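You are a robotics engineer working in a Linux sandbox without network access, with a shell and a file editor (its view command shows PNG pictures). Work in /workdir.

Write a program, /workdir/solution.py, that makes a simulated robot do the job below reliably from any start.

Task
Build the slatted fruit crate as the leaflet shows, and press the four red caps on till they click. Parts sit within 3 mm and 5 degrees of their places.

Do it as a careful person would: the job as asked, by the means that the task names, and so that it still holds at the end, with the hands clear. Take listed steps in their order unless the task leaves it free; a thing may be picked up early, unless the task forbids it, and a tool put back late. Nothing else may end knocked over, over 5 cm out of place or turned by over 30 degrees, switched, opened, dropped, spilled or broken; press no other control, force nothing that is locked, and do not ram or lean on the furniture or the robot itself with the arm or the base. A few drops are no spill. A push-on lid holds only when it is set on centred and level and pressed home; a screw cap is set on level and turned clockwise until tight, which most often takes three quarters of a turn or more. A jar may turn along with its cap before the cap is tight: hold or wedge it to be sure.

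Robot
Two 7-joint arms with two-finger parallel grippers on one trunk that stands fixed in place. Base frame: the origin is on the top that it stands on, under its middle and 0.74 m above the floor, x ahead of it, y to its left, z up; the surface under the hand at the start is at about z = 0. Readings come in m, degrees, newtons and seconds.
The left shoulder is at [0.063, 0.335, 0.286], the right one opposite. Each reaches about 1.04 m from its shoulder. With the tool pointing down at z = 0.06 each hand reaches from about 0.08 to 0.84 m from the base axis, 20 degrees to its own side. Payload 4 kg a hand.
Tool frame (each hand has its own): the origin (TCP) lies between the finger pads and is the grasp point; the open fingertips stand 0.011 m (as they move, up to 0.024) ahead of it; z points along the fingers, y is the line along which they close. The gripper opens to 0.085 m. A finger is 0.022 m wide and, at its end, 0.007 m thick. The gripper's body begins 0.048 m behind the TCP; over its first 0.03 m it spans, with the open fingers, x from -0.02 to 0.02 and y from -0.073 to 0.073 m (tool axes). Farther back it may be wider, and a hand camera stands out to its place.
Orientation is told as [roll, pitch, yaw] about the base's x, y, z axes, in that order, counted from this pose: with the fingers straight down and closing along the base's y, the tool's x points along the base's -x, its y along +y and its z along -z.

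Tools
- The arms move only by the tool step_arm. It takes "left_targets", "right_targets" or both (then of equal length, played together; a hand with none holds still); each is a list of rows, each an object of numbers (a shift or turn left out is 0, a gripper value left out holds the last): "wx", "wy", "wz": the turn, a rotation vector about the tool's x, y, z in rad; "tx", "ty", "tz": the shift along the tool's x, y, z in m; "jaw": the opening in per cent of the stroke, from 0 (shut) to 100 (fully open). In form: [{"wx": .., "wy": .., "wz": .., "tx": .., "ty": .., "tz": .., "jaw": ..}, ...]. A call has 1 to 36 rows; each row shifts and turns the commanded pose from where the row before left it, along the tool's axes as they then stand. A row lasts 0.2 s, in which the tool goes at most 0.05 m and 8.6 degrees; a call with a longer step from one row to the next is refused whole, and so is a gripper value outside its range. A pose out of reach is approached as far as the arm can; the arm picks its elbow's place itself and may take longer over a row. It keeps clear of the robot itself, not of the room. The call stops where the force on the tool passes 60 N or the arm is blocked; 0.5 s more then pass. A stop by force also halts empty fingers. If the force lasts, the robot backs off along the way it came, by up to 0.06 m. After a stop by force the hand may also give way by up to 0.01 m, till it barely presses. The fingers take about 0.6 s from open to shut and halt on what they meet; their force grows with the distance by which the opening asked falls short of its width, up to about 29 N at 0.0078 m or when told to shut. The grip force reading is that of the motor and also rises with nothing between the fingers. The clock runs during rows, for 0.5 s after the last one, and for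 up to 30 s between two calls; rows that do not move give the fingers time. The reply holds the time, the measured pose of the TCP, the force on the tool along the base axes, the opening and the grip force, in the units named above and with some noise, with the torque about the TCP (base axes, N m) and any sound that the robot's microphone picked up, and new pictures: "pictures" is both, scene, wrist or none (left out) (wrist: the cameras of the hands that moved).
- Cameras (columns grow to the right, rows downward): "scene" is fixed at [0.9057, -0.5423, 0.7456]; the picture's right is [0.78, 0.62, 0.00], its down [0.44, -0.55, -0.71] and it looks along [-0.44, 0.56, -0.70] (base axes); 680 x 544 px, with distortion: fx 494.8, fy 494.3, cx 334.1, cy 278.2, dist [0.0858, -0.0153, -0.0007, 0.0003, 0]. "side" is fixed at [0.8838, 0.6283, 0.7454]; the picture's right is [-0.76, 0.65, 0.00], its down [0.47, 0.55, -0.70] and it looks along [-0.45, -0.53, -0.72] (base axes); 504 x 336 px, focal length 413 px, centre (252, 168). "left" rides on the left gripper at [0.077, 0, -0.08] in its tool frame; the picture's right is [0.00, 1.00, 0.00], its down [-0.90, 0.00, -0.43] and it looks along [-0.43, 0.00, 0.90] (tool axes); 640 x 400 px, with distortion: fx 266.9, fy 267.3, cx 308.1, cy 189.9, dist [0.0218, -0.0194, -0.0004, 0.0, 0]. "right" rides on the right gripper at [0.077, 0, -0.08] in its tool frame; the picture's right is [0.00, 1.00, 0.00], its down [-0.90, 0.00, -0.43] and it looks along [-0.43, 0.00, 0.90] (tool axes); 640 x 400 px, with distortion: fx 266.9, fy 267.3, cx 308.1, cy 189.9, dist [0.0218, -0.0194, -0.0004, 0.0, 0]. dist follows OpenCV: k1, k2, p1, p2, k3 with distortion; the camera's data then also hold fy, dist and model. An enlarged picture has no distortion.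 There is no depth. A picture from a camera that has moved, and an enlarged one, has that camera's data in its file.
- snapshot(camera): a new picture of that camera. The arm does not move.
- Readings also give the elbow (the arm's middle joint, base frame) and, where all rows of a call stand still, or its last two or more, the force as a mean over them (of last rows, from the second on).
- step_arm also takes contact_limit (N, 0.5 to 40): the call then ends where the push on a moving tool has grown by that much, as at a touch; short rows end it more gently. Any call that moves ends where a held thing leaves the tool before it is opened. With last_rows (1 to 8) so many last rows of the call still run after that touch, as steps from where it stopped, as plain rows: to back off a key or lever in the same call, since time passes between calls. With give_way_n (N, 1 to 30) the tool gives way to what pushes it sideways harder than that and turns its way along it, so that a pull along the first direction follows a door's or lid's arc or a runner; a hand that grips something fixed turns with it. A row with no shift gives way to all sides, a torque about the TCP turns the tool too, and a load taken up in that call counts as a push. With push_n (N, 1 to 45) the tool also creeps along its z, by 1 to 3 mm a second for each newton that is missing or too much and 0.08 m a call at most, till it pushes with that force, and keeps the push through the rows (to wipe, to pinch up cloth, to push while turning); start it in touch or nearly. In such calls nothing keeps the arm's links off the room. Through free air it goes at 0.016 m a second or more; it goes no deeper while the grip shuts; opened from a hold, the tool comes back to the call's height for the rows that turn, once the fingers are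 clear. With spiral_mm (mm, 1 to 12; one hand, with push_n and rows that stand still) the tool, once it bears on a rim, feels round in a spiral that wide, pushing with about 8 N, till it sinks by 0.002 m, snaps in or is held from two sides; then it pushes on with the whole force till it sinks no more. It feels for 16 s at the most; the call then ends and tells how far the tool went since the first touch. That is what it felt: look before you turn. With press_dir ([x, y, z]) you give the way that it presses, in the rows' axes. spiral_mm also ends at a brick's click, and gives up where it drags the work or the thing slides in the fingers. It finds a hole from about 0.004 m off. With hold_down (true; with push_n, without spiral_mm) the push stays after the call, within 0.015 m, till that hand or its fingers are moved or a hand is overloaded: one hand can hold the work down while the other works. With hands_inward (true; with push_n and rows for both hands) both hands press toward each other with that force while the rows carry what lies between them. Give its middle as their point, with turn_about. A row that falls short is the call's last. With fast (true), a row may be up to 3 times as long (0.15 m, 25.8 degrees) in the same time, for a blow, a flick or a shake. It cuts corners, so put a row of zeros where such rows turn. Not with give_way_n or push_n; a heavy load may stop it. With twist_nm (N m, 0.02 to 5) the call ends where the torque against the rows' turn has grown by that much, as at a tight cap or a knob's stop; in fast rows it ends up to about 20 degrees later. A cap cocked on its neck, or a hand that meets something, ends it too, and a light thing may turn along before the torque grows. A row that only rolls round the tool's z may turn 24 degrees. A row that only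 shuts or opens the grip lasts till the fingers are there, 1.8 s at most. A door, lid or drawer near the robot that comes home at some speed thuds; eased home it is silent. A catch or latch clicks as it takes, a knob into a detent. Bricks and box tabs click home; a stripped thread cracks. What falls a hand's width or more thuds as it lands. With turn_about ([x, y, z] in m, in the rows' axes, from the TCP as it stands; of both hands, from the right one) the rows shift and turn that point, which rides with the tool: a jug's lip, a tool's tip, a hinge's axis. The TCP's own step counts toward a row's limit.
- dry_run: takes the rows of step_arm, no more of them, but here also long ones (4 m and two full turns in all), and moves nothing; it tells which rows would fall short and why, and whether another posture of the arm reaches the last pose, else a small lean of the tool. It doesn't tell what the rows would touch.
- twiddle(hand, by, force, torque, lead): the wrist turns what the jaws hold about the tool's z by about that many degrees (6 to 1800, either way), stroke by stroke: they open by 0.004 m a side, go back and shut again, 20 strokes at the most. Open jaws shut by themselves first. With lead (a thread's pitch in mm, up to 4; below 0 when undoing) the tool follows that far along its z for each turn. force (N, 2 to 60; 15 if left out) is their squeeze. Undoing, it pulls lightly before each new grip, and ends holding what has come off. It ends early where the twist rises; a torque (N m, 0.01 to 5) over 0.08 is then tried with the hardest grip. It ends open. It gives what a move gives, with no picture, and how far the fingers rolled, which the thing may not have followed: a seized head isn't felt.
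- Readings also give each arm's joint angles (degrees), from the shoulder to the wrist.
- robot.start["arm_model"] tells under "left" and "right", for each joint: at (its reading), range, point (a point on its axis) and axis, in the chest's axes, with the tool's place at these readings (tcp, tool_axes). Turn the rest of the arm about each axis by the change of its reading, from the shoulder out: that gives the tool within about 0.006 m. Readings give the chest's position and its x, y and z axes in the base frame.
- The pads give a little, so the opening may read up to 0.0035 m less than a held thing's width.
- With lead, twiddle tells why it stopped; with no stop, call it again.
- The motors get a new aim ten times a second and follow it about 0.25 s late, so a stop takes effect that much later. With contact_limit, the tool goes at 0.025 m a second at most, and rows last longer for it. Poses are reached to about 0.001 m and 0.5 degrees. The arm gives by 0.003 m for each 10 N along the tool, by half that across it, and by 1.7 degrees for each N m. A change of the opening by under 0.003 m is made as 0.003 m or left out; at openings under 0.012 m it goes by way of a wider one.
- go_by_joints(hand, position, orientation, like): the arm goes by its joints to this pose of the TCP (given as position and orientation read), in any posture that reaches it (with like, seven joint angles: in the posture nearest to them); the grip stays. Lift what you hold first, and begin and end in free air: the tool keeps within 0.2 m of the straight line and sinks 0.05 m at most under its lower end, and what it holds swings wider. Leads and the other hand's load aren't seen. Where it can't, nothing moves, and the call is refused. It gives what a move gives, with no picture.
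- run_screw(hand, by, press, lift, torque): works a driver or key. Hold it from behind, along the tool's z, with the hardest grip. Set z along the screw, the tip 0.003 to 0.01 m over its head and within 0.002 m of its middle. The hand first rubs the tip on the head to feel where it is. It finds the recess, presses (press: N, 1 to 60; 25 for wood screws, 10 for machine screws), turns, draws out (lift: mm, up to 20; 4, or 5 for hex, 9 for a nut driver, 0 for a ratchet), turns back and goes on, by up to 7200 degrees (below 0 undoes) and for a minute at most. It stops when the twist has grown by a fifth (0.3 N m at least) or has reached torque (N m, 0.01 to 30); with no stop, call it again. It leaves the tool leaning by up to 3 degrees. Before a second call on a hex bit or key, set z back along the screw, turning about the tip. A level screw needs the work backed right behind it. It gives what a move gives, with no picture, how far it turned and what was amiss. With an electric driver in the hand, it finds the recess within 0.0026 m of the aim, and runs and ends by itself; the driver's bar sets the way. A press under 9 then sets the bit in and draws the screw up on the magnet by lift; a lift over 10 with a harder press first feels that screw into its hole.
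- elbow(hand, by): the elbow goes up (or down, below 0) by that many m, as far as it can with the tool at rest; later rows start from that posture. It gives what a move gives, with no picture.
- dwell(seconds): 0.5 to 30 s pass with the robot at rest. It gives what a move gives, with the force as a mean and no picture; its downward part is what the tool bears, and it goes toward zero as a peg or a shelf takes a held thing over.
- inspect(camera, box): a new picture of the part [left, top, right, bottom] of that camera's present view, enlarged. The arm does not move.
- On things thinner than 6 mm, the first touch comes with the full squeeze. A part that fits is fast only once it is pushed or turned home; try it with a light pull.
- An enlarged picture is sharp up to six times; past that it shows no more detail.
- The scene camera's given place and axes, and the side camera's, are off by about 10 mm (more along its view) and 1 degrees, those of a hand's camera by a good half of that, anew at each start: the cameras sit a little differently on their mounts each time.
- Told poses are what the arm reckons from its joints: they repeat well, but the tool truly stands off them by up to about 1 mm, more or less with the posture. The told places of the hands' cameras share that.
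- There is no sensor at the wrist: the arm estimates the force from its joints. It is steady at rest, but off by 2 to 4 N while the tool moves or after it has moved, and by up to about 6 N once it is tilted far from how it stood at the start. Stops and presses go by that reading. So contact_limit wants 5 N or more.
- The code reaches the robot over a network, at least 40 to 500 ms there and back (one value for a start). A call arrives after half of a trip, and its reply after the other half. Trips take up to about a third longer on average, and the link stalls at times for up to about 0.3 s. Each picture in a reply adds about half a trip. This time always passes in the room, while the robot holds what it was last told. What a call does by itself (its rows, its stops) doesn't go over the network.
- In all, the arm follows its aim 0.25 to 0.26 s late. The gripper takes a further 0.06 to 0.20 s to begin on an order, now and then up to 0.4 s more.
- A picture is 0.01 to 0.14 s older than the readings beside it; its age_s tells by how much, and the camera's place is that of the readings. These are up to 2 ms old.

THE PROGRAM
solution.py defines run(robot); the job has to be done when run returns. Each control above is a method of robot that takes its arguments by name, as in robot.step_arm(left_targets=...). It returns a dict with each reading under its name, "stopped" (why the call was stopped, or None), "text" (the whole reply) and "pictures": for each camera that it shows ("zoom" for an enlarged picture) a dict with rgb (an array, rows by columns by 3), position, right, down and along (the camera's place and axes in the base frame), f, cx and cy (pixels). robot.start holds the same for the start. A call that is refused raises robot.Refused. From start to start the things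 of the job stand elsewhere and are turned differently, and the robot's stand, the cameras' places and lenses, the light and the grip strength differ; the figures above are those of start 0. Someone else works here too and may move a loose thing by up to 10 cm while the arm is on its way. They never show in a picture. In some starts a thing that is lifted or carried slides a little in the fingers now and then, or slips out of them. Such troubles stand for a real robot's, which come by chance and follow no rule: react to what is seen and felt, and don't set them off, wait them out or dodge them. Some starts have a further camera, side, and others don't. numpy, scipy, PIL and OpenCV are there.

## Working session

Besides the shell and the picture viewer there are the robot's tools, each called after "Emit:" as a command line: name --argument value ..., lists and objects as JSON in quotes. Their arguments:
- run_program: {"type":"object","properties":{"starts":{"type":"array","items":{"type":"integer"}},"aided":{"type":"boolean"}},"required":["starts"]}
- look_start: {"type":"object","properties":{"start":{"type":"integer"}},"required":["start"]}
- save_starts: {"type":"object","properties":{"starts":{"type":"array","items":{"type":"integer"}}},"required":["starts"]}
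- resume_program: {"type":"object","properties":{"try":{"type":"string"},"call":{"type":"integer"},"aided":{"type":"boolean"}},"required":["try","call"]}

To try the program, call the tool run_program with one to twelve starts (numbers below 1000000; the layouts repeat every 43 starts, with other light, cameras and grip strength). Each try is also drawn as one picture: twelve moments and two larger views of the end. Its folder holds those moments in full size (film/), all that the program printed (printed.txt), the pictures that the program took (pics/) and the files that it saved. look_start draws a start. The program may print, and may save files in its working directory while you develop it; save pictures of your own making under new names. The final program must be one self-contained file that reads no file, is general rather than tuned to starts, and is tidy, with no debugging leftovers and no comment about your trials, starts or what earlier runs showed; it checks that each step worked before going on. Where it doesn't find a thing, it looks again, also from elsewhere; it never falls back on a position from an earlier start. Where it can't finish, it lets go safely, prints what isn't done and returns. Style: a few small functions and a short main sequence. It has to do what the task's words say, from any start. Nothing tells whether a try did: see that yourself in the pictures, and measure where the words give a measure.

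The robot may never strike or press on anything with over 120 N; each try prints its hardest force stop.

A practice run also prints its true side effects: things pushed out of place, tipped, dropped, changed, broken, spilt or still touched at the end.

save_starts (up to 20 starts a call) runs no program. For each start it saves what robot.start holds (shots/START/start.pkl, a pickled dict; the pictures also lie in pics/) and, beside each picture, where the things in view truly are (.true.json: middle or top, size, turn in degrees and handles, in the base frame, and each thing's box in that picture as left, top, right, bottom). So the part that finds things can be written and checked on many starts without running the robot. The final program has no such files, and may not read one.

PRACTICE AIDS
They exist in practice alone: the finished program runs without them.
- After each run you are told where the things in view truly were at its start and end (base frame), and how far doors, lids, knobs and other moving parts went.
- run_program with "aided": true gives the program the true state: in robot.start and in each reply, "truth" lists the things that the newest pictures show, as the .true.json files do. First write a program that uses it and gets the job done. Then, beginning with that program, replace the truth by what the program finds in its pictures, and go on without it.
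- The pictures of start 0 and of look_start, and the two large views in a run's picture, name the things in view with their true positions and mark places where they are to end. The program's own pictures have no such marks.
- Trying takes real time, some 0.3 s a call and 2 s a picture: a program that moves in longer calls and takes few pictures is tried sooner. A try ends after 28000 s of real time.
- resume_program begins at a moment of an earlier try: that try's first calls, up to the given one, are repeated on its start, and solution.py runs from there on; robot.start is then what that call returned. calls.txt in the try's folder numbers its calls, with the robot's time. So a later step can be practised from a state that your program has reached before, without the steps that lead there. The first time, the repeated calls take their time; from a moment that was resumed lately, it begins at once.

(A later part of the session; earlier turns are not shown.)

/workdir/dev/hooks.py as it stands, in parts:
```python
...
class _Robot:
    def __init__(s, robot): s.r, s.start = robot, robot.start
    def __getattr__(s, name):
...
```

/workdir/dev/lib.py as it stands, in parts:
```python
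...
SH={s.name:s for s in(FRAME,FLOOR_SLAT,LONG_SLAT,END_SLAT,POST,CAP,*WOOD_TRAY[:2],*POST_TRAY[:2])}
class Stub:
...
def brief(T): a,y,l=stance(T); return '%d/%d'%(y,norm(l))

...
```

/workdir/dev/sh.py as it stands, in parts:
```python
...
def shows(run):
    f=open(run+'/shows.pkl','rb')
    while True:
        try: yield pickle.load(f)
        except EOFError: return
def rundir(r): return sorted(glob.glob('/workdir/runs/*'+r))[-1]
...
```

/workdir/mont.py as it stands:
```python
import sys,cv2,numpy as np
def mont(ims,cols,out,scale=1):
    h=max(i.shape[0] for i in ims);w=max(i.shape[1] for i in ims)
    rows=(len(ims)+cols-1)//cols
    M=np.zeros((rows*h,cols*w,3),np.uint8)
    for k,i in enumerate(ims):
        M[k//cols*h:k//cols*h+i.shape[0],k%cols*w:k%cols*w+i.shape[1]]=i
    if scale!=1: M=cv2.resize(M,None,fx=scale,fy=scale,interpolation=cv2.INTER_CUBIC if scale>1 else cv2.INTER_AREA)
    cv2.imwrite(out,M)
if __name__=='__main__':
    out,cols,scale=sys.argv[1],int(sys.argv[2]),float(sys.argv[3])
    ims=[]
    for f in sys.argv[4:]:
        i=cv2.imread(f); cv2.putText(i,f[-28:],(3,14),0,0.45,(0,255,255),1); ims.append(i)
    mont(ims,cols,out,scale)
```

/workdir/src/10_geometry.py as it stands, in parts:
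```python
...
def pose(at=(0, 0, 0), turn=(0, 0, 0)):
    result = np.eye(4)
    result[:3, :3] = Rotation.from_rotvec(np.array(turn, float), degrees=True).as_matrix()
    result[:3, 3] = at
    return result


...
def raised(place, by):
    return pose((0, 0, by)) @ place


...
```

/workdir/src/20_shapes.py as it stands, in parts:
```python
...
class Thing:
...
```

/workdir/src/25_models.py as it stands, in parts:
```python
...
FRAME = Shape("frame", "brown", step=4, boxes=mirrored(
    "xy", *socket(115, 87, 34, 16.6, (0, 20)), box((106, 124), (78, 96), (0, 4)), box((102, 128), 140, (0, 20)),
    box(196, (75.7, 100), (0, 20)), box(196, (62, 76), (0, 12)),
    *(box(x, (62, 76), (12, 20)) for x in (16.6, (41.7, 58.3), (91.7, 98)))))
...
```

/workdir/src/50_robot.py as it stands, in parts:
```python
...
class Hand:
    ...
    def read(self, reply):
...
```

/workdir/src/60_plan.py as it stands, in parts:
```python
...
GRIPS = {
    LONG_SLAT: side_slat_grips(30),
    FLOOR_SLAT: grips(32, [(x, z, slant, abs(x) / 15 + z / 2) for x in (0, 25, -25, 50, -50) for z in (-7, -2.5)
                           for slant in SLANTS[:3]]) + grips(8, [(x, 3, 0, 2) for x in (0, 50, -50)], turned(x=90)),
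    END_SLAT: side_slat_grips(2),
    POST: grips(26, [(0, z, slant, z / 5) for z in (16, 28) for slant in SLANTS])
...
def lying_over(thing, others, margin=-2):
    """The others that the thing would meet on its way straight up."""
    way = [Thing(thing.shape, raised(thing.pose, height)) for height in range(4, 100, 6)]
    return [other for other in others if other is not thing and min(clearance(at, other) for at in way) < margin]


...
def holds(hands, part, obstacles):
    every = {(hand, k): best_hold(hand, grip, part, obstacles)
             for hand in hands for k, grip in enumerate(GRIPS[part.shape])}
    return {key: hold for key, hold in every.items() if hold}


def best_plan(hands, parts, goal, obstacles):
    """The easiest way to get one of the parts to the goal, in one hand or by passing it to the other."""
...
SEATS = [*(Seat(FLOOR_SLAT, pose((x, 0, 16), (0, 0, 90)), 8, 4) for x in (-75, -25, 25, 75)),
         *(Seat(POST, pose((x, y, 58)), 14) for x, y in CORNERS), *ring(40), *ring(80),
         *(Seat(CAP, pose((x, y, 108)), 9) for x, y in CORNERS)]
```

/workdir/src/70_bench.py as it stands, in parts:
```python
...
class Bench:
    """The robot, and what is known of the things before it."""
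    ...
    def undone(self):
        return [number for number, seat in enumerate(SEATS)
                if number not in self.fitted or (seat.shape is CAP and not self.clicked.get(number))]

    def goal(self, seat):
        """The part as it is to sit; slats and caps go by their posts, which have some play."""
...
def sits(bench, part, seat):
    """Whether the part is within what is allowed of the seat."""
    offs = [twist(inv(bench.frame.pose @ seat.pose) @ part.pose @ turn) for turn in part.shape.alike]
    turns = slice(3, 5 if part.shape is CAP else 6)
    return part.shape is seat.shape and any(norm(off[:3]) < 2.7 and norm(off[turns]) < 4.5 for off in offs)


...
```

Emit:
run_program --starts '[0,1,3,4,5,6,7,8,9,10,11,12]'

```text
start 0: the program ran to its end; ended at 47 s after 18 calls; force stops 0; side effects: none; picture: runs/016_start0/film.png
truly, at the start (base frame, m): crate bottom frame middle [0.461, 0.019, 0.01], turned 100.0 degrees; floor slat middle [0.573, -0.356, 0.02], turned 90.0 degrees; corner post middle [0.631, 0.211, 0.021], turned -5.0 degrees; long side slat middle [0.46, -0.275, 0.028], turned 90.0 degrees; green end slat middle [0.46, 0.28, 0.028], turned 90.0 degrees; floor slat middle [0.573, -0.302, 0.02], turned 90.0 degrees; corner post middle [0.505, 0.288, 0.06], turned -84.0 degrees; long side slat middle [0.425, -0.275, 0.028], turned 90.0 degrees; green end slat middle [0.425, 0.28, 0.028], turned 90.0 degrees; floor slat middle [0.573, -0.248, 0.02], turned 90.0 degrees; corner post middle [0.599, 0.409, 0.052], turned -133.0 degrees; long side slat middle [0.39, -0.275, 0.028], turned 90.0 degrees; green end slat middle [0.39, 0.28, 0.028], turned 90.0 degrees; floor slat middle [0.573, -0.194, 0.02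], turned 90.0 degrees; corner post middle [0.546, 0.391, 0.052], turned -179.0 degrees; long side slat middle [0.355, -0.275, 0.028], turned 90.0 degrees
truly, at the end (base frame, m): crate bottom frame middle [0.461, 0.019, 0.01], turned 100.0 degrees; floor slat middle [0.573, -0.356, 0.02], turned 90.0 degrees; corner post middle [0.631, 0.211, 0.021], turned -5.0 degrees; long side slat middle [0.46, -0.275, 0.028], turned 90.0 degrees; green end slat middle [0.46, 0.28, 0.028], turned 90.0 degrees; floor slat middle [0.573, -0.302, 0.02], turned 90.0 degrees; corner post middle [0.505, 0.288, 0.06], turned -84.0 degrees; long side slat middle [0.425, -0.275, 0.028], turned 90.0 degrees; green end slat middle [0.425, 0.28, 0.028], turned 90.0 degrees; floor slat middle [0.573, -0.248, 0.02], turned 90.0 degrees; corner post middle [0.599, 0.409, 0.052], turned -133.0 degrees; long side slat middle [0.39, -0.275, 0.028], turned 90.0 degrees; green end slat middle [0.39, 0.28, 0.028], turned 90.0 degrees; floor slat middle [0.573, -0.194, 0.02], turned 90.0 degrees; corner post middle [0.546, 0.391, 0.052], turned -179.0 degrees; long side slat middle [0.355, -0.275, 0.028], turned 90.0 degrees
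CRASH TypeError('catching classes that do not inherit from BaseException is not allowed')

start 1: the program ran to its end; ended at 2145 s after 852 calls; force stops 0; side effects: crate end3 is still touched; picture: runs/016_start1/film.png
truly, at the start (base frame, m): crate bottom frame middle [0.443, 0.01, 0.01], turned 91.0 degrees; floor slat middle [0.562, -0.353, 0.02], turned 90.0 degrees; corner post middle [0.494, 0.127, 0.033], turned -155.0 degrees; long side slat middle [0.449, -0.272, 0.028], turned 90.0 degrees; green end slat middle [0.46, 0.28, 0.028], turned 90.0 degrees; floor slat middle [0.562, -0.299, 0.02], turned 90.0 degrees; corner post middle [0.499, 0.394, 0.052], turned 19.0 degrees; long side slat middle [0.414, -0.273, 0.028], turned 90.0 degrees; green end slat middle [0.425, 0.28, 0.028], turned 90.0 degrees; floor slat middle [0.562, -0.245, 0.02], turned 90.0 degrees; corner post middle [0.535, 0.306, 0.062], turned 90.0 degrees; long side slat middle [0.379, -0.273, 0.028], turned 90.0 degrees; green end slat middle [0.39, 0.28, 0.028], turned 90.0 degrees; floor slat middle [0.561, -0.191, 0.02], turned 90.0 degrees; corner post middle [0.563, 0.395, 0.052], turned 85.0 degrees; long side slat middle [0.344, -0.273, 0.028], turned 90.0 degrees
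truly, at the end (base frame, m): crate bottom frame middle [0.444, 0.011, 0.01], turned 91.0 degrees; floor slat middle [0.443, 0.036, 0.016], turned 91.0 degrees; corner post middle [0.528, 0.127, 0.058], turned -179.0 degrees; long side slat middle [0.449, -0.272, 0.028], turned 90.0 degrees; green end slat middle [0.624, 0.004, 0.02], turned 90.0 degrees; floor slat middle [0.442, 0.086, 0.016], turned 91.0 degrees; corner post middle [0.499, 0.394, 0.052], turned 19.0 degrees; long side slat middle [0.414, -0.273, 0.028], turned 90.0 degrees; green end slat middle [0.424, 0.28, 0.028], turned 90.0 degrees; floor slat middle [0.444, -0.015, 0.016], turned 91.0 degrees; corner post middle [0.532, -0.103, 0.058], turned 91.0 degrees; long side slat middle [0.379, -0.273, 0.028], turned 90.0 degrees; green end slat middle [0.389, 0.28, 0.028], turned 90.0 degrees; floor slat middle [0.445, -0.064, 0.016], turned 91.0 degrees; corner post middle [0.358, -0.106, 0.058], turned 91.0 degrees; long side slat middle [0.344, -0.273, 0.028], turned 90.0 degrees
CRASH TypeError('catching classes that do not inherit from BaseException is not allowed')

start 3: the program ran to its end; ended at 404 s after 173 calls; force stops 0; side effects: none; picture: runs/016_start3/film.png
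truly, at the start (base frame, m): crate bottom frame middle [0.495, -0.084, 0.01], turned -85.0 degrees; floor slat middle [0.568, -0.447, 0.02], turned 88.0 degrees; corner post middle [0.6, 0.106, 0.06], turned -76.0 degrees; long side slat middle [0.458, -0.362, 0.028], turned 88.0 degrees; green end slat middle [0.459, 0.18, 0.028], turned 90.0 degrees; floor slat middle [0.57, -0.393, 0.02], turned 88.0 degrees; corner post middle [0.623, 0.318, 0.052], turned -179.0 degrees; long side slat middle [0.423, -0.361, 0.028], turned 88.0 degrees; green end slat middle [0.425, 0.18, 0.028], turned 90.0 degrees; floor slat middle [0.572, -0.339, 0.02], turned 88.0 degrees; corner post middle [0.476, 0.216, 0.053], turned 123.0 degrees; long side slat middle [0.388, -0.36, 0.028], turned 88.0 degrees; green end slat middle [0.39, 0.18, 0.028], turned 90.0 degrees; floor slat middle [0.574, -0.286, 0.02], turned 88.0 degrees; corner post middle [0.579, 0.308, 0.052], turned -88.0 degrees; long side slat middle [0.353, -0.359, 0.028], turned 88.0 degrees
truly, at the end (base frame, m): crate bottom frame middle [0.496, -0.082, 0.01], turned -84.0 degrees; floor slat middle [0.494, -0.057, 0.016], turned 96.0 degrees; corner post middle [0.6, 0.106, 0.06], turned -76.0 degrees; long side slat middle [0.458, -0.362, 0.028], turned 88.0 degrees; green end slat middle [0.459, 0.18, 0.028], turned 90.0 degrees; floor slat middle [0.481, 0.06, 0.014], turned 95.0 degrees; corner post middle [0.623, 0.318, 0.052], turned -179.0 degrees; long side slat middle [0.423, -0.361, 0.028], turned 88.0 degrees; green end slat middle [0.425, 0.18, 0.028], turned 90.0 degrees; floor slat middle [0.499, -0.107, 0.016], turned 96.0 degrees; corner post middle [0.476, 0.216, 0.053], turned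 123.0 degrees; long side slat middle [0.388, -0.36, 0.028], turned 88.0 degrees; green end slat middle [0.39, 0.18, 0.028], turned 90.0 degrees; floor slat middle [0.504, -0.156, 0.016], turned 96.0 degrees; corner post middle [0.579, 0.308, 0.052], turned -88.0 degrees; long side slat middle [0.353, -0.359, 0.028], turned 88.0 degrees
CRASH TypeError('catching classes that do not inherit from BaseException is not allowed')

start 4: the program ran to its end; ended at 988 s after 406 calls; force stops 0; side effects: crate end3 on the floor; picture: runs/016_start4/film.png
truly, at the start (base frame, m): crate bottom frame middle [0.502, -0.139, 0.01], turned 92.0 degrees; floor slat middle [0.615, -0.506, 0.02], turned 88.0 degrees; corner post middle [0.576, 0.043, 0.062], turned 88.0 degrees; long side slat middle [0.505, -0.421, 0.028], turned 88.0 degrees; green end slat middle [0.503, 0.123, 0.028], turned 88.0 degrees; floor slat middle [0.617, -0.452, 0.02], turned 88.0 degrees; corner post middle [0.645, 0.258, 0.052], turned -9.0 degrees; long side slat middle [0.471, -0.419, 0.028], turned 88.0 degrees; green end slat middle [0.468, 0.124, 0.028], turned 88.0 degrees; floor slat middle [0.619, -0.398, 0.02], turned 88.0 degrees; corner post middle [0.54, 0.14, 0.06], turned 143.0 degrees; long side slat middle [0.436, -0.418, 0.028], turned 88.0 degrees; green end slat middle [0.433, 0.125, 0.028], turned 88.0 degrees; floor slat middle [0.622, -0.344, 0.02], turned 88.0 degrees; corner post middle [0.581, 0.199, 0.062], turned 88.0 degrees; long side slat middle [0.401, -0.417, 0.028], turned 88.0 degrees
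truly, at the end (base frame, m): crate bottom frame middle [0.502, -0.14, 0.01], turned 92.0 degrees; floor slat middle [0.501, -0.115, 0.016], turned 92.0 degrees; corner post middle [0.576, 0.043, 0.062], turned 88.0 degrees; long side slat middle [0.505, -0.421, 0.028], turned 88.0 degrees; green end slat middle [0.503, 0.123, 0.028], turned 88.0 degrees; floor slat middle [0.5, -0.065, 0.016], turned 92.0 degrees; corner post middle [0.585, -0.022, 0.058], turned -88.0 degrees; long side slat middle [0.471, -0.419, 0.028], turned 88.0 degrees; green end slat middle [0.468, 0.124, 0.028], turned 88.0 degrees; floor slat middle [0.502, -0.164, 0.016], turned 92.0 degrees; corner post middle [0.592, -0.252, 0.058], turned 92.0 degrees; long side slat middle [0.436, -0.418, 0.028], turned 88.0 degrees; green end slat middle [0.433, 0.125, 0.028], turned 88.0 degrees; floor slat middle [0.504, -0.215, 0.016], turned 92.0 degrees; corner post middle [0.418, -0.258, 0.058], turned 2.0 degrees; long side slat middle [0.401, -0.417, 0.028], turned 88.0 degrees
CRASH TypeError('catching classes that do not inherit from BaseException is not allowed')

start 5: the program ran to its end; ended at 497 s after 215 calls; force stops 0; side effects: none; picture: runs/016_start5/film.png
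truly, at the start (base frame, m): crate bottom frame middle [0.555, 0.006, 0.01], turned 19.0 degrees; floor slat middle [0.623, -0.356, 0.02], turned 90.0 degrees; corner post middle [0.552, 0.197, 0.06], turned 95.0 degrees; long side slat middle [0.51, -0.275, 0.028], turned 90.0 degrees; green end slat middle [0.51, 0.28, 0.028], turned 90.0 degrees; floor slat middle [0.623, -0.302, 0.02], turned 90.0 degrees; corner post middle [0.585, 0.254, 0.062], turned 90.0 degrees; long side slat middle [0.475, -0.275, 0.028], turned 90.0 degrees; green end slat middle [0.475, 0.28, 0.028], turned 90.0 degrees; floor slat middle [0.623, -0.248, 0.02], turned 90.0 degrees; corner post middle [0.535, 0.394, 0.052], turned 180.0 degrees; long side slat middle [0.44, -0.275, 0.028], turned 90.0 degrees; green end slat middle [0.44, 0.28, 0.028], turned 90.0 degrees; floor slat middle [0.623, -0.194, 0.02], turned 90.0 degrees; corner post middle [0.585, 0.358, 0.062], turned 90.0 degrees; long side slat middle [0.405, -0.275, 0.028], turned 90.0 degrees
truly, at the end (base frame, m): crate bottom frame middle [0.555, 0.006, 0.01], turned 19.0 degrees; floor slat middle [0.626, 0.03, 0.016], turned 19.0 degrees; corner post middle [0.552, 0.197, 0.06], turned 95.0 degrees; long side slat middle [0.51, -0.275, 0.028], turned 90.0 degrees; green end slat middle [0.51, 0.28, 0.028], turned 90.0 degrees; floor slat middle [0.579, 0.014, 0.016], turned 19.0 degrees; corner post middle [0.585, 0.254, 0.062], turned 90.0 degrees; long side slat middle [0.475, -0.275, 0.028], turned 90.0 degrees; green end slat middle [0.475, 0.28, 0.028], turned 90.0 degrees; floor slat middle [0.531, -0.002, 0.016], turned 19.0 degrees; corner post middle [0.535, 0.394, 0.052], turned 180.0 degrees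; long side slat middle [0.44, -0.275, 0.028], turned 90.0 degrees; green end slat middle [0.44, 0.28, 0.028], turned 90.0 degrees; floor slat middle [0.483, -0.018, 0.016], turned 19.0 degrees; corner post middle [0.635, 0.125, 0.058], turned 109.0 degrees; long side slat middle [0.405, -0.275, 0.028], turned 90.0 degrees
CRASH TypeError('catching classes that do not inherit from BaseException is not allowed')

start 6: the program ran to its end; ended at 827 s after 339 calls; force stops 0; side effects: crate side3 on the floor; picture: runs/016_start6/film.png
truly, at the start (base frame, m): crate bottom frame middle [0.47, -0.069, 0.01], turned 89.0 degrees; floor slat middle [0.607, -0.451, 0.02], turned 87.0 degrees; corner post middle [0.609, 0.07, 0.052], turned 11.0 degrees; long side slat middle [0.499, -0.364, 0.028], turned 87.0 degrees; green end slat middle [0.509, 0.18, 0.028], turned 90.0 degrees; floor slat middle [0.61, -0.397, 0.02], turned 87.0 degrees; corner post middle [0.544, 0.195, 0.06], turned 4.0 degrees; long side slat middle [0.464, -0.362, 0.028], turned 87.0 degrees; green end slat middle [0.475, 0.18, 0.028], turned 90.0 degrees; floor slat middle [0.613, -0.343, 0.02], turned 87.0 degrees; corner post middle [0.523, 0.157, 0.05], turned 0.0 degrees; long side slat middle [0.429, -0.359, 0.028], turned 87.0 degrees; green end slat middle [0.44, 0.18, 0.028], turned 90.0 degrees; floor slat middle [0.616, -0.289, 0.02], turned 87.0 degrees; corner post middle [0.617, 0.228, 0.06], turned 8.0 degrees; long side slat middle [0.394, -0.357, 0.028], turned 87.0 degrees
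truly, at the end (base frame, m): crate bottom frame middle [0.47, -0.069, 0.01], turned 89.0 degrees; floor slat middle [0.471, 0.006, 0.016], turned 89.0 degrees; corner post middle [0.556, -0.185, 0.058], turned -1.0 degrees; long side slat middle [0.498, -0.364, 0.028], turned 87.0 degrees; green end slat middle [0.509, 0.18, 0.028], turned 90.0 degrees; floor slat middle [0.471, -0.044, 0.016], turned 89.0 degrees; corner post middle [0.543, 0.195, 0.06], turned 4.0 degrees; long side slat middle [0.464, -0.362, 0.028], turned 87.0 degrees; green end slat middle [0.474, 0.18, 0.028], turned 90.0 degrees; floor slat middle [0.47, -0.094, 0.016], turned 90.0 degrees; corner post middle [0.558, 0.045, 0.058], turned -90.0 degrees; long side slat middle [0.429, -0.359, 0.028], turned 87.0 degrees; green end slat middle [0.439, 0.18, 0.028], turned 90.0 degrees; floor slat middle [0.47, -0.143, 0.016], turned 89.0 degrees; corner post middle [0.382, -0.183, 0.058], turned 0.0 degrees; long side slat middle [0.268, -1.104, -0.737], turned 82.0 degrees
CRASH TypeError('catching classes that do not inherit from BaseException is not allowed')

start 7: the program ran to its end; ended at 1670 s after 692 calls; force stops 0; side effects: crate cap3 is still touched; picture: runs/016_start7/film.png
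truly, at the start (base frame, m): crate bottom frame middle [0.446, -0.097, 0.01], turned 94.0 degrees; floor slat middle [0.573, -0.456, 0.02], turned 90.0 degrees; corner post middle [0.648, 0.26, 0.06], turned 83.0 degrees; long side slat middle [0.46, -0.375, 0.028], turned 90.0 degrees; green end slat middle [0.46, 0.18, 0.028], turned 90.0 degrees; floor slat middle [0.573, -0.402, 0.02], turned 90.0 degrees; corner post middle [0.535, 0.154, 0.062], turned 90.0 degrees; long side slat middle [0.425, -0.375, 0.028], turned 90.0 degrees; green end slat middle [0.425, 0.18, 0.028], turned 90.0 degrees; floor slat middle [0.573, -0.348, 0.02], turned 90.0 degrees; corner post middle [0.497, 0.162, 0.06], turned 0.0 degrees; long side slat middle [0.39, -0.375, 0.028], turned 90.0 degrees; green end slat middle [0.39, 0.18, 0.028], turned 90.0 degrees; floor slat middle [0.573, -0.294, 0.02], turned 90.0 degrees; corner post middle [0.504, 0.259, 0.06], turned 176.0 degrees; long side slat middle [0.355, -0.375, 0.028], turned 90.0 degrees
truly, at the end (base frame, m): crate bottom frame middle [0.446, -0.097, 0.01], turned 94.0 degrees; floor slat middle [0.441, -0.022, 0.016], turned 94.0 degrees; corner post middle [0.351, 0.011, 0.058], turned 94.0 degrees; long side slat middle [0.36, -0.104, 0.08], turned -86.0 degrees; green end slat middle [0.438, 0.017, 0.08], turned -176.0 degrees; floor slat middle [0.444, -0.072, 0.016], turned 94.0 degrees; corner post middle [0.368, -0.219, 0.058], turned 94.0 degrees; long side slat middle [0.36, -0.104, 0.04], turned -86.0 degrees; green end slat middle [0.455, -0.212, 0.08], turned 5.0 degrees; floor slat middle [0.448, -0.122, 0.016], turned 94.0 degrees; corner post middle [0.542, -0.205, 0.058], turned 4.0 degrees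; long side slat middle [0.534, -0.09, 0.08], turned -86.0 degrees; green end slat middle [0.438, 0.017, 0.04], turned 5.0 degrees; floor slat middle [0.452, -0.172, 0.016], turned 94.0 degrees; corner post middle [0.525, 0.024, 0.058], turned -174.0 degrees; long side slat middle [0.534, -0.09, 0.04], turned -86.0 degrees
CRASH TypeError('catching classes that do not inherit from BaseException is not allowed')

start 8: the program ran to its end; ended at 585 s after 229 calls; force stops 0; side effects: none; picture: runs/016_start8/film.png
truly, at the start (base frame, m): crate bottom frame middle [0.498, -0.046, 0.01], turned 88.0 degrees; floor slat middle [0.623, -0.406, 0.02], turned 90.0 degrees; corner post middle [0.543, 0.103, 0.013], turned 85.0 degrees; long side slat middle [0.51, -0.325, 0.028], turned 90.0 degrees; green end slat middle [0.509, 0.23, 0.028], turned 90.0 degrees; floor slat middle [0.623, -0.352, 0.02], turned 90.0 degrees; corner post middle [0.585, 0.204, 0.062], turned 90.0 degrees; long side slat middle [0.475, -0.325, 0.028], turned 90.0 degrees; green end slat middle [0.475, 0.23, 0.028], turned 90.0 degrees; floor slat middle [0.623, -0.298, 0.02], turned 90.0 degrees; corner post middle [0.523, 0.271, 0.05], turned 180.0 degrees; long side slat middle [0.44, -0.325, 0.028], turned 90.0 degrees; green end slat middle [0.44, 0.23, 0.028], turned 90.0 degrees; floor slat middle [0.623, -0.244, 0.02], turned 90.0 degrees; corner post middle [0.585, 0.308, 0.062], turned 90.0 degrees; long side slat middle [0.405, -0.325, 0.028], turned 90.0 degrees
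truly, at the end (base frame, m): crate bottom frame middle [0.498, -0.046, 0.01], turned 88.0 degrees; floor slat middle [0.499, -0.021, 0.016], turned 88.0 degrees; corner post middle [0.543, 0.103, 0.013], turned 85.0 degrees; long side slat middle [0.51, -0.325, 0.028], turned 90.0 degrees; green end slat middle [0.51, 0.232, 0.028], turned 90.0 degrees; floor slat middle [0.502, 0.029, 0.016], turned 88.0 degrees; corner post middle [0.585, 0.204, 0.062], turned 90.0 degrees; long side slat middle [0.475, -0.325, 0.028], turned 90.0 degrees; green end slat middle [0.475, 0.23, 0.028], turned 90.0 degrees; floor slat middle [0.497, -0.07, 0.016], turned 88.0 degrees; corner post middle [0.408, -0.157, 0.058], turned -92.0 degrees; long side slat middle [0.44, -0.325, 0.028], turned 90.0 degrees; green end slat middle [0.44, 0.23, 0.028], turned 90.0 degrees; floor slat middle [0.496, -0.12, 0.016], turned 88.0 degrees; corner post middle [0.581, -0.164, 0.058], turned 88.0 degrees; long side slat middle [0.405, -0.325, 0.028], turned 90.0 degrees
CRASH TypeError('catching classes that do not inherit from BaseException is not allowed')

start 9: the program ran to its end; ended at 716 s after 303 calls; force stops 0; side effects: none; picture: runs/016_start9/film.png
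truly, at the start (base frame, m): crate bottom frame middle [0.464, 0.072, 0.01], turned 86.0 degrees; floor slat middle [0.623, -0.299, 0.02], turned 92.0 degrees; corner post middle [0.585, 0.252, 0.062], turned 90.0 degrees; long side slat middle [0.508, -0.222, 0.028], turned 92.0 degrees; green end slat middle [0.51, 0.33, 0.028], turned 90.0 degrees; floor slat middle [0.621, -0.245, 0.02], turned 92.0 degrees; corner post middle [0.585, 0.304, 0.062], turned 90.0 degrees; long side slat middle [0.473, -0.223, 0.028], turned 92.0 degrees; green end slat middle [0.475, 0.33, 0.028], turned 90.0 degrees; floor slat middle [0.62, -0.191, 0.02], turned 92.0 degrees; corner post middle [0.545, 0.362, 0.06], turned -168.0 degrees; long side slat middle [0.438, -0.224, 0.028], turned 92.0 degrees; green end slat middle [0.44, 0.33, 0.028], turned 90.0 degrees; floor slat middle [0.618, -0.137, 0.02], turned 92.0 degrees; corner post middle [0.373, 0.405, 0.052], turned 169.0 degrees; long side slat middle [0.403, -0.225, 0.028], turned 92.0 degrees
truly, at the end (base frame, m): crate bottom frame middle [0.463, 0.072, 0.01], turned 86.0 degrees; floor slat middle [0.459, -0.002, 0.016], turned 87.0 degrees; corner post middle [0.558, 0.181, 0.058], turned 87.0 degrees; long side slat middle [0.508, -0.222, 0.028], turned 92.0 degrees; green end slat middle [0.511, 0.33, 0.028], turned 90.0 degrees; floor slat middle [0.462, 0.047, 0.016], turned 86.0 degrees; corner post middle [0.586, 0.304, 0.062], turned 90.0 degrees; long side slat middle [0.473, -0.223, 0.028], turned 92.0 degrees; green end slat middle [0.476, 0.33, 0.028], turned 90.0 degrees; floor slat middle [0.468, 0.147, 0.016], turned 86.0 degrees; corner post middle [0.369, -0.037, 0.058], turned 177.0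 degrees; long side slat middle [0.438, -0.224, 0.028], turned 92.0 degrees; green end slat middle [0.441, 0.33, 0.028], turned 90.0 degrees; floor slat middle [0.465, 0.097, 0.016], turned 86.0 degrees; corner post middle [0.543, -0.048, 0.058], turned 177.0 degrees; long side slat middle [0.403, -0.225, 0.028], turned 92.0 degrees
CRASH TypeError('catching classes that do not inherit from BaseException is not allowed')

start 10: the program ran to its end; ended at 750 s after 298 calls; force stops 0; side effects: none; picture: runs/016_start10/film.png
truly, at the start (base frame, m): crate bottom frame middle [0.516, -0.079, 0.01], turned 86.0 degrees; floor slat middle [0.623, -0.456, 0.02], turned 90.0 degrees; corner post middle [0.585, 0.102, 0.062], turned 90.0 degrees; long side slat middle [0.51, -0.375, 0.028], turned 90.0 degrees; green end slat middle [0.51, 0.18, 0.028], turned 90.0 degrees; floor slat middle [0.623, -0.402, 0.02], turned 90.0 degrees; corner post middle [0.675, 0.308, 0.052], turned 79.0 degrees; long side slat middle [0.475, -0.375, 0.028], turned 90.0 degrees; green end slat middle [0.475, 0.18, 0.028], turned 90.0 degrees; floor slat middle [0.623, -0.348, 0.02], turned 90.0 degrees; corner post middle [0.544, 0.204, 0.06], turned 53.0 degrees; long side slat middle [0.44, -0.375, 0.028], turned 90.0 degrees; green end slat middle [0.44, 0.18, 0.028], turned 90.0 degrees; floor slat middle [0.623, -0.294, 0.02], turned 90.0 degrees; corner post middle [0.592, 0.298, 0.052], turned -178.0 degrees; long side slat middle [0.405, -0.375, 0.028], turned 90.0 degrees
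truly, at the end (base frame, m): crate bottom frame middle [0.516, -0.08, 0.01], turned 86.0 degrees; floor slat middle [0.511, -0.155, 0.016], turned 87.0 degrees; corner post middle [0.61, 0.03, 0.058], turned 86.0 degrees; long side slat middle [0.51, -0.375, 0.028], turned 90.0 degrees; green end slat middle [0.475, 0.38, 0.02], turned 90.0 degrees; floor slat middle [0.515, -0.105, 0.016], turned 86.0 degrees; corner post middle [0.422, -0.189, 0.058], turned 86.0 degrees; long side slat middle [0.475, -0.375, 0.028], turned 90.0 degrees; green end slat middle [0.535, -0.445, 0.011], turned 91.0 degrees; floor slat middle [0.518, -0.054, 0.016], turned 86.0 degrees; corner post middle [0.544, 0.204, 0.06], turned 53.0 degrees; long side slat middle [0.44, -0.375, 0.028], turned 90.0 degrees; green end slat middle [0.44, 0.18, 0.028], turned 90.0 degrees; floor slat middle [0.521, -0.006, 0.016], turned 86.0 degrees; corner post middle [0.437, 0.04, 0.058], turned 177.0 degrees; long side slat middle [0.405, -0.375, 0.028], turned 90.0 degrees
CRASH TypeError('catching classes that do not inherit from BaseException is not allowed')

start 11: the program ran to its end; ended at 48 s after 18 calls; force stops 0; side effects: none; picture: runs/016_start11/film.png
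truly, at the start (base frame, m): crate bottom frame middle [0.5, -0.04, 0.01], turned 90.0 degrees; floor slat middle [0.615, -0.397, 0.02], turned 89.0 degrees; corner post middle [0.585, 0.152, 0.062], turned 90.0 degrees; long side slat middle [0.503, -0.314, 0.028], turned 89.0 degrees; green end slat middle [0.51, 0.23, 0.028], turned 90.0 degrees; floor slat middle [0.616, -0.343, 0.02], turned 89.0 degrees; corner post middle [0.585, 0.204, 0.062], turned 90.0 degrees; long side slat middle [0.468, -0.314, 0.028], turned 89.0 degrees; green end slat middle [0.475, 0.23, 0.028], turned 90.0 degrees; floor slat middle [0.616, -0.289, 0.02], turned 89.0 degrees; corner post middle [0.545, 0.261, 0.06], turned 118.0 degrees; long side slat middle [0.433, -0.313, 0.028], turned 89.0 degrees; green end slat middle [0.44, 0.23, 0.028], turned 90.0 degrees; floor slat middle [0.617, -0.235, 0.02], turned 89.0 degrees; corner post middle [0.675, 0.368, 0.052], turned -127.0 degrees; long side slat middle [0.398, -0.313, 0.028], turned 89.0 degrees
truly, at the end (base frame, m): crate bottom frame middle [0.5, -0.04, 0.01], turned 90.0 degrees; floor slat middle [0.615, -0.397, 0.02], turned 89.0 degrees; corner post middle [0.585, 0.152, 0.062], turned 90.0 degrees; long side slat middle [0.503, -0.314, 0.028], turned 89.0 degrees; green end slat middle [0.51, 0.23, 0.028], turned 90.0 degrees; floor slat middle [0.616, -0.343, 0.02], turned 89.0 degrees; corner post middle [0.585, 0.204, 0.062], turned 90.0 degrees; long side slat middle [0.468, -0.314, 0.028], turned 89.0 degrees; green end slat middle [0.475, 0.23, 0.028], turned 90.0 degrees; floor slat middle [0.616, -0.289, 0.02], turned 89.0 degrees; corner post middle [0.545, 0.261, 0.06], turned 118.0 degrees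; long side slat middle [0.433, -0.313, 0.028], turned 89.0 degrees; green end slat middle [0.44, 0.23, 0.028], turned 90.0 degrees; floor slat middle [0.617, -0.235, 0.02], turned 89.0 degrees; corner post middle [0.675, 0.368, 0.052], turned -127.0 degrees; long side slat middle [0.398, -0.313, 0.028], turned 89.0 degrees
CRASH TypeError('catching classes that do not inherit from BaseException is not allowed')

start 12: the program ran to its end; ended at 1033 s after 465 calls; force stops 0; side effects: none; picture: runs/016_start12/film.png
truly, at the start (base frame, m): crate bottom frame middle [0.541, 0.029, 0.01], turned -172.0 degrees; floor slat middle [0.623, -0.306, 0.02], turned 90.0 degrees; corner post middle [0.526, 0.263, 0.05], turned 84.0 degrees; long side slat middle [0.51, -0.225, 0.028], turned 90.0 degrees; green end slat middle [0.509, 0.33, 0.028], turned 90.0 degrees; floor slat middle [0.623, -0.252, 0.02], turned 90.0 degrees; corner post middle [0.523, 0.442, 0.052], turned 15.0 degrees; long side slat middle [0.475, -0.225, 0.028], turned 90.0 degrees; green end slat middle [0.475, 0.33, 0.028], turned 90.0 degrees; floor slat middle [0.623, -0.198, 0.02], turned 90.0 degrees; corner post middle [0.676, 0.302, 0.021], turned -37.0 degrees; long side slat middle [0.44, -0.225, 0.028], turned 90.0 degrees; green end slat middle [0.44, 0.33, 0.028], turned 90.0 degrees; floor slat middle [0.623, -0.144, 0.02], turned 90.0 degrees; corner post middle [0.37, 0.371, 0.052], turned 73.0 degrees; long side slat middle [0.405, -0.225, 0.028], turned 90.0 degrees
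truly, at the end (base frame, m): crate bottom frame middle [0.541, 0.03, 0.01], turned -172.0 degrees; floor slat middle [0.616, 0.04, 0.016], turned -172.0 degrees; corner post middle [0.667, -0.041, 0.058], turned -172.0 degrees; long side slat middle [0.509, -0.225, 0.028], turned 90.0 degrees; green end slat middle [0.508, 0.33, 0.028], turned 90.0 degrees; floor slat middle [0.566, 0.034, 0.016], turned -172.0 degrees; corner post middle [0.644, 0.131, 0.058], turned 7.0 degrees; long side slat middle [0.474, -0.225, 0.028], turned 90.0 degrees; green end slat middle [0.473, 0.331, 0.028], turned 90.0 degrees; floor slat middle [0.516, 0.026, 0.016], turned -172.0 degrees; corner post middle [0.439, -0.072, 0.058], turned 98.0 degrees; long side slat middle [0.553, -0.056, 0.04], turned 8.0 degrees; green end slat middle [0.427, 0.014, 0.04], turned 98.0 degrees; floor slat middle [0.467, 0.02, 0.016], turned -172.0 degrees; corner post middle [0.416, 0.1, 0.058], turned 98.0 degrees; long side slat middle [0.529, 0.116, 0.04], turned 8.0 degrees
CRASH TypeError('catching classes that do not inherit from BaseException is not allowed')
```

```bash
cd /workdir; sed -i 's/s.r, s.start = robot, robot.start$/s.r, s.start, s.Refused = robot, robot.start, robot.Refused/' dev/hooks.py; cat > E <<'EOF'
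#!/bin/bash
for d in $(ls -dv /workdir/runs/$1_start*); do echo "== $(basename $d)"; W=${W:-110} /workdir/L $(basename $d) | grep -E "SETBACK|MAKE ROOM|set_down|RETRY|heard: [^s]|moved|DONE|Error|\] end|caught.*ef" | uniq -f1 -c | sed -E 's/^ +1 //; s/^ +/x/' | head -${N:-14}; done
EOF
chmod +x E; N=9 ./E 016 | grep -v TypeError
```

```text
== 016_start0
[16] crate moved [5.92 6.69 0. 0. 0. -0.93]
[18] SETBACK the left arm did not get through: out of reach
[18] end 58 real s; cpu 8
== 016_start1
[16] crate moved [9.84 25.69 0. 0. 0. -4.77]
[29] crate moved [-9.84 42.63 1.46 -0.04 0.03 -4.01]
[134] MAKE ROOM post [494.03 126.93 32.47] -4.0
[142] set_down post [623.65 483.6 13.4 ] 41.3
[310] MAKE ROOM green slat [459.98 279.86 27.39] 25.94
[318] set_down green slat [623.65 3.6 20.02] 56.95
[330] MAKE ROOM green slat [354.99 279.99 26.82] 40
[337] set_down green slat [593.65 33.6 20.17] 24.05
[349] MAKE ROOM green slat [593.78 32.38 19.22] 40
== 016_start3
[16] crate moved [-4.62 31.49 0. 0. 0. -0.55]
[29] crate moved [-2.67 -8.26 3.62 -0.08 0.01 0.05]
[173] SETBACK a floor slat is not in its seat
[173] end 683 real s; cpu 72
== 016_start4
[16] crate moved [44.22 43.9 0. 0. 0. -3.41]
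[29] crate moved [-5.99 -29.29 -0.13 -0.04 0.07 2.73]
[272] MAKE ROOM green slat [397.92 125.97 27.84] 40
[280] set_down green slat [554.95 -691.19 20.58] 70
[292] MAKE ROOM green slat [554.11 -691.32 18.82] 40
[299] set_down green slat [464.95 -721.19 23.85] 70
[311] MAKE ROOM green slat [466.25 -723.35 17.05] 40
[318] set_down green slat [464.95 -721.19 24.92] 70
[330] MAKE ROOM green slat [465.41 -720.81 17.66] 40
== 016_start5
[16] crate moved [13.01 39.93 0. 0. 0. -2.95]
[29] crate moved [14.28 19.12 0.24 -0. -0.04 -1.53]
[215] SETBACK the left arm did not get through: out of reach
[215] end 786 real s; cpu 86
== 016_start6
[16] crate moved [9.99 60.92 0. 0. 0. -5.8 ]
[29] crate moved [7.64 -28.82 -0.43 -0.01 0.02 5.03]
x3 [228] RETRY
[300] MAKE ROOM green slat [404.49 179.7 26.71] 39.88
[308] set_down green slat [665.13 -98.45 21.14] 70
[320] MAKE ROOM long slat [393.63 -356.5 28.75] 40
[327] set_down long slat [575.13 -668.45 20.02] 70
[332] reply heard: thud, thud
[339] SETBACK the long slat is no longer where it was
== 016_start7
[16] crate moved [0.04 -8.62 0. 0. 0. 0.04]
[29] crate moved [4.29 -2.98 -0.75 0.05 -0.02 -0.6 ]
x2 [679] RETRY
[692] SETBACK the left arm did not get through: out of reach
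[692] end 2656 real s; cpu 172
== 016_start8
[16] crate moved [-6.47 -18.11 0. 0. 0. 1.29]
[29] crate moved [-6.08 -88.93 0.79 0.01 -0.01 9.66]
[229] SETBACK the left arm did not get through: out of reach
[229] end 908 real s; cpu 91
== 016_start9
[16] crate moved [-10.94 -11.17 0. 0. 0. 4.77]
[29] crate moved [22.37 -66.57 1.37 0.05 -0.06 5.94]
[274] MAKE ROOM green slat [405.12 329.79 27.62] 40
[281] set_down green slat [651.33 50.69 20.71] 70
[293] MAKE ROOM green slat [651.56 50.57 20.8 ] 40
[300] set_down green slat [651.33 50.69 20.02] 70
[303] SETBACK the green slat slipped out of the fingers
xset_down(bench, hold.hand)
xFile "solution.py", line 1027, in set_down
== 016_start10
[16] crate moved [-3.19 2.71 0. 0. 0. -1.28]
[269] MAKE ROOM green slat [509.74 179.94 28.72] 9.42
[276] set_down green slat [474.53 380.3 20.28] 20.79
[288] MAKE ROOM green slat [474.74 179.86 28.52] 34.63
[296] set_down green slat [564.53 -639.7 20.29] 70
[297] reply stopped in row 23 (right hand): the held thing left the tool heard: thud
[298] SETBACK the green slat slipped out of the fingers
xset_down(bench, hold.hand)
xFile "solution.py", line 1027, in set_down
== 016_start11
[16] crate moved [-2.89 9.29 0. 0. 0. -0.35]
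[18] SETBACK the left arm did not get through: out of reach
[18] end 64 real s; cpu 7
== 016_start12
[16] crate moved [-0.62 -77.98 0. 0. 0. 6.13]
[29] crate moved [-12.42 22.77 -2.16 -0. -0.11 -1.05]
[465] SETBACK the green slat slipped out of the fingers
[465] end 1496 real s; cpu 135
```

```bash
cd /workdir && for s in 0 5 8 7; do echo == $s; grep -A40 "Traceback" runs/016_start$s/log.txt | grep -E '^    [a-z(].*\(' | sed -n 2,7p | tr -s ' ' | cut -c1-70 | tr '\n' '|'; echo; tail -3 runs/016_start$s/calls.txt | tr '\n' '|'; echo; done; ./L 016_start5 205 215 "line_up|check" | head -5; ./L 016_start8 220 229 "line_up|check"| head -4; ./L 016_start7 660 692 "line_up|check" | head -18; sed -n 16,19p runs/015_start0/calls.txt; python3 mont.py v/a.png 2 1 $(for s in 0 5 8 7; do ls runs/016_start$s/film/11*; done)
```

```text
== 0
 survey(bench)| own = look_around(bench, hand, bench.frame.at, height=190, lean=18)| hand.travel(hand.within_reach(hanging(at, yaw, (-lean * np.sign(yaw),| raise Setback(f"the {self.name} arm did not get through: {self.stoppe| try: _run(_Robot(robot))| except (Setback, robot.Refused) as setback:|
16 34.0 s inspect|17 42.7 s step_arm|18 47.0 s step_arm|
== 5
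 (press_cap if number in bench.fitted else fit_part)(bench, number)| examine(bench, plan.first.hand, plan.part)| views = look_around(bench, hand, part.at, apply(part.pose, grid(*(par| bench.park(but=hand)| hand.travel(rest)| raise Setback(f"the {self.name} arm did not get through: {self.stoppe|
213 491.1 s step_arm|214 491.2 s inspect|215 496.9 s step_arm|
== 8
 (press_cap if number in bench.fitted else fit_part)(bench, number)| examine(bench, plan.first.hand, plan.part)| views = look_around(bench, hand, part.at, apply(part.pose, grid(*(par| bench.park(but=hand)| hand.travel(rest)| raise Setback(f"the {self.name} arm did not get through: {self.stoppe|
227 578.4 s step_arm|228 578.7 s inspect|229 584.8 s step_arm|
== 7
 (press_cap if number in bench.fitted else fit_part)(bench, number)| insert(bench, hand, seat, plan.last.grip.pose @ inv(hand.hold.grip.po| hand.travel(hand.carrying(place(seat.depth + 25)))| raise Setback(f"the {self.name} arm did not get through: {self.stoppe| try: _run(_Robot(robot))| except (Setback, robot.Refused) as setback:|
690 1666.8 s step_arm|691 1668.5 s step_arm|692 1670.3 s step_arm|
[205] lower 11.3 [-0.1 0.29 -0.89] [0. -0.8 3.8]
[215] SETBACK the left arm did not get through: out of reach
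[215] Traceback (most recent call last):
 File "solution.py", line 1181, in run
 build(bench)
[229] SETBACK the left arm did not get through: out of reach
[229] Traceback (most recent call last):
 File "solution.py", line 1181, in run
 build(bench)
[660] grasp cap [588.69 286.38 14.45] 0.74
[662] jaw left 35.7 [0.3 0.6 2.5]
[667] sight cap slip [-0.8 0.41 1.15 -0.08 -0.41 -0. ] [0.93 0.91 0.75 0.71]
[670] sight cap slip [0.16 0.44 1.91 -0.07 -4.16 -0.01] [0.94 0.91 0.73 0.62]
[678] lower 7 [-0.02 -0.2 0.51] [0.4 0.9 1.7]
[679] lower 5.18 [1.34 -0.29 -3.48] [1.5 -0.3 7.4]
[679] RETRY
[683] sight cap slip [-1.02 0.44 1.74 -0.11 -0.99 -0.01] [0.87 0.96 0.87 0.71]
[686] sight cap slip [-0.61 0.42 1.54 -0.14 -1.56 -0.01] [0.96 0.93 0.77 0.76]
[690] lower 7 [-0.02 0. 0.1 ] [1.4 -0.6 2.6]
[691] lower 5.71 [1.63 -0.16 -3.83] [0.2 0.5 7.1]
[691] RETRY
[692] SETBACK the left arm did not get through: out of reach
[692] Traceback (most recent call last):
 File "solution.py", line 1181, in run
 build(bench)
 ~~~~~^^^^^^^
 File "solution.py", line 1174, in build
16 34.7 s inspect
17 43.3 s step_arm
18 47.6 s step_arm
19 47.7 s inspect
```

View /workdir/v/a.png

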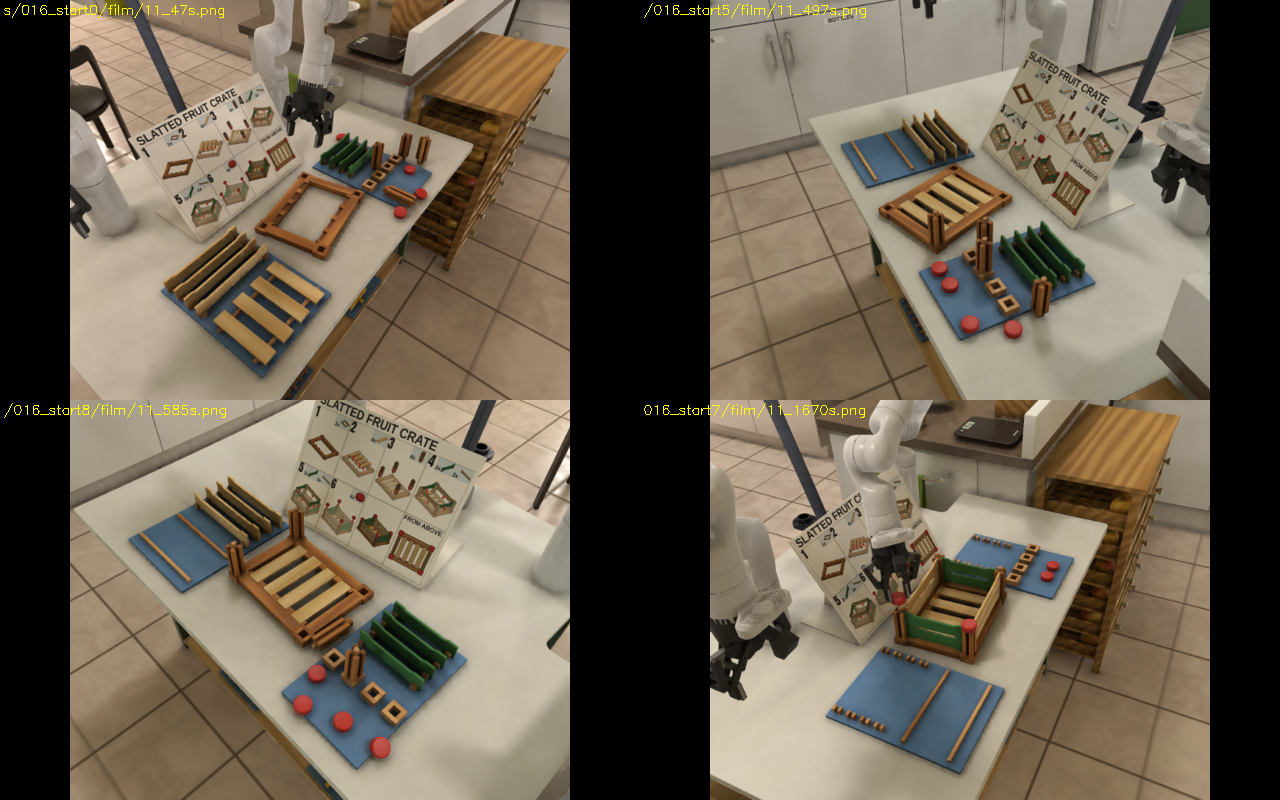

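```bash
cd /workdir && cat >> dev/sh.py <<'EOF'
def mkbench(r,n):
    """a Bench as known at the last full show up to call n"""
    run=rundir(r); s=[s for s in shows(run) if s['n']<=n and len(s['things'])+len(s['others'])>20][-1]
    T=[Thing(SH[k],p) for k,p in s['things']+s['others']]
    b=Bench.__new__(Bench); st=Stub(int(run.split('start')[-1])%43); b.hands=[Hand(st,'right',-1),Hand(st,'left',1)]
    b.frame=[t for t in T if t.shape is FRAME][0]; b.trays=[t for t in T if 'tray' in t.shape.name]; b.fitted={}; b.loose=[]; b.clicked={}
    for t in T:
        if t.shape in GRIPS:
            k=[k for k,seat in enumerate(SEATS) if sits(b,t,seat)]
            if k: b.fitted[k[0]]=t
            else: b.loose.append(t)
    return b
def pplan(p,goal):
    return p and (round(float(p.cost),1),p.part.at,[(h.hand.name,h.opening,round(float(h.cost),1),brief(t.pose@h.grip.pose)) for h,t in ((p.first,p.part),(p.last,goal))])
EOF
cat > dev/t9.py <<'EOF'
exec(open('/workdir/dev/sh.py').read())
for a in sys.argv[1:]:
    r,n=a.split(':'); b=mkbench(r,int(n)); k=b.undone()[0]; seat=SEATS[k]; goal=Thing(seat.shape,raised(b.goal(seat).pose,seat.drop))
    parts=[p for p in b.loose if p.shape is seat.shape]
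    print(a,k,goal.at,'over goal',[t.shape.name for t in lying_over(goal,b.loose,3)],'ends',len(holds(b.hands,goal,b.obstacles)))
    for p in parts: print('  ',p.at,p.pose[:3,2],[t.shape.name for t in lying_over(p,b.loose)],len(holds(b.hands,p,b.obstacles)),pplan(best_plan(b.hands,[p],goal,b.obstacles),goal))
EOF
OMP_NUM_THREADS=1 python3 dev/t9.py 016_start1:310 016_start4:272 016_start6:300 016_start9:274 016_start10:269
```

```text
016_start1:310 7 [355.11 123.92  57.12] over goal [] ends 28
   [499.11 393.85  55.5 ] [ 0. -0. -1.] [] 0 None
016_start4:272 7 [410.2  -27.91  57.21] over goal [] ends 28
   [575.53  42.57  66.67] [ 0.  0. -1.] [] 0 None
016_start6:300 7 [384.53  47.02  57.45] over goal [] ends 28
   [604.69 656.63  23.92] [-0.87  0.47 -0.13] [] 0 None
016_start9:274 7 [383.65 192.15  58.51] over goal [] ends 28
   [584.58 303.84  61.96] [ 0.02  0.01 -1.  ] [] 0 None
016_start10:269 7 [ 595.59 -199.77   59.16] over goal [] ends 22
   [543.75 204.01  66.12] [-0.  0. -1.] [] 0 None
```

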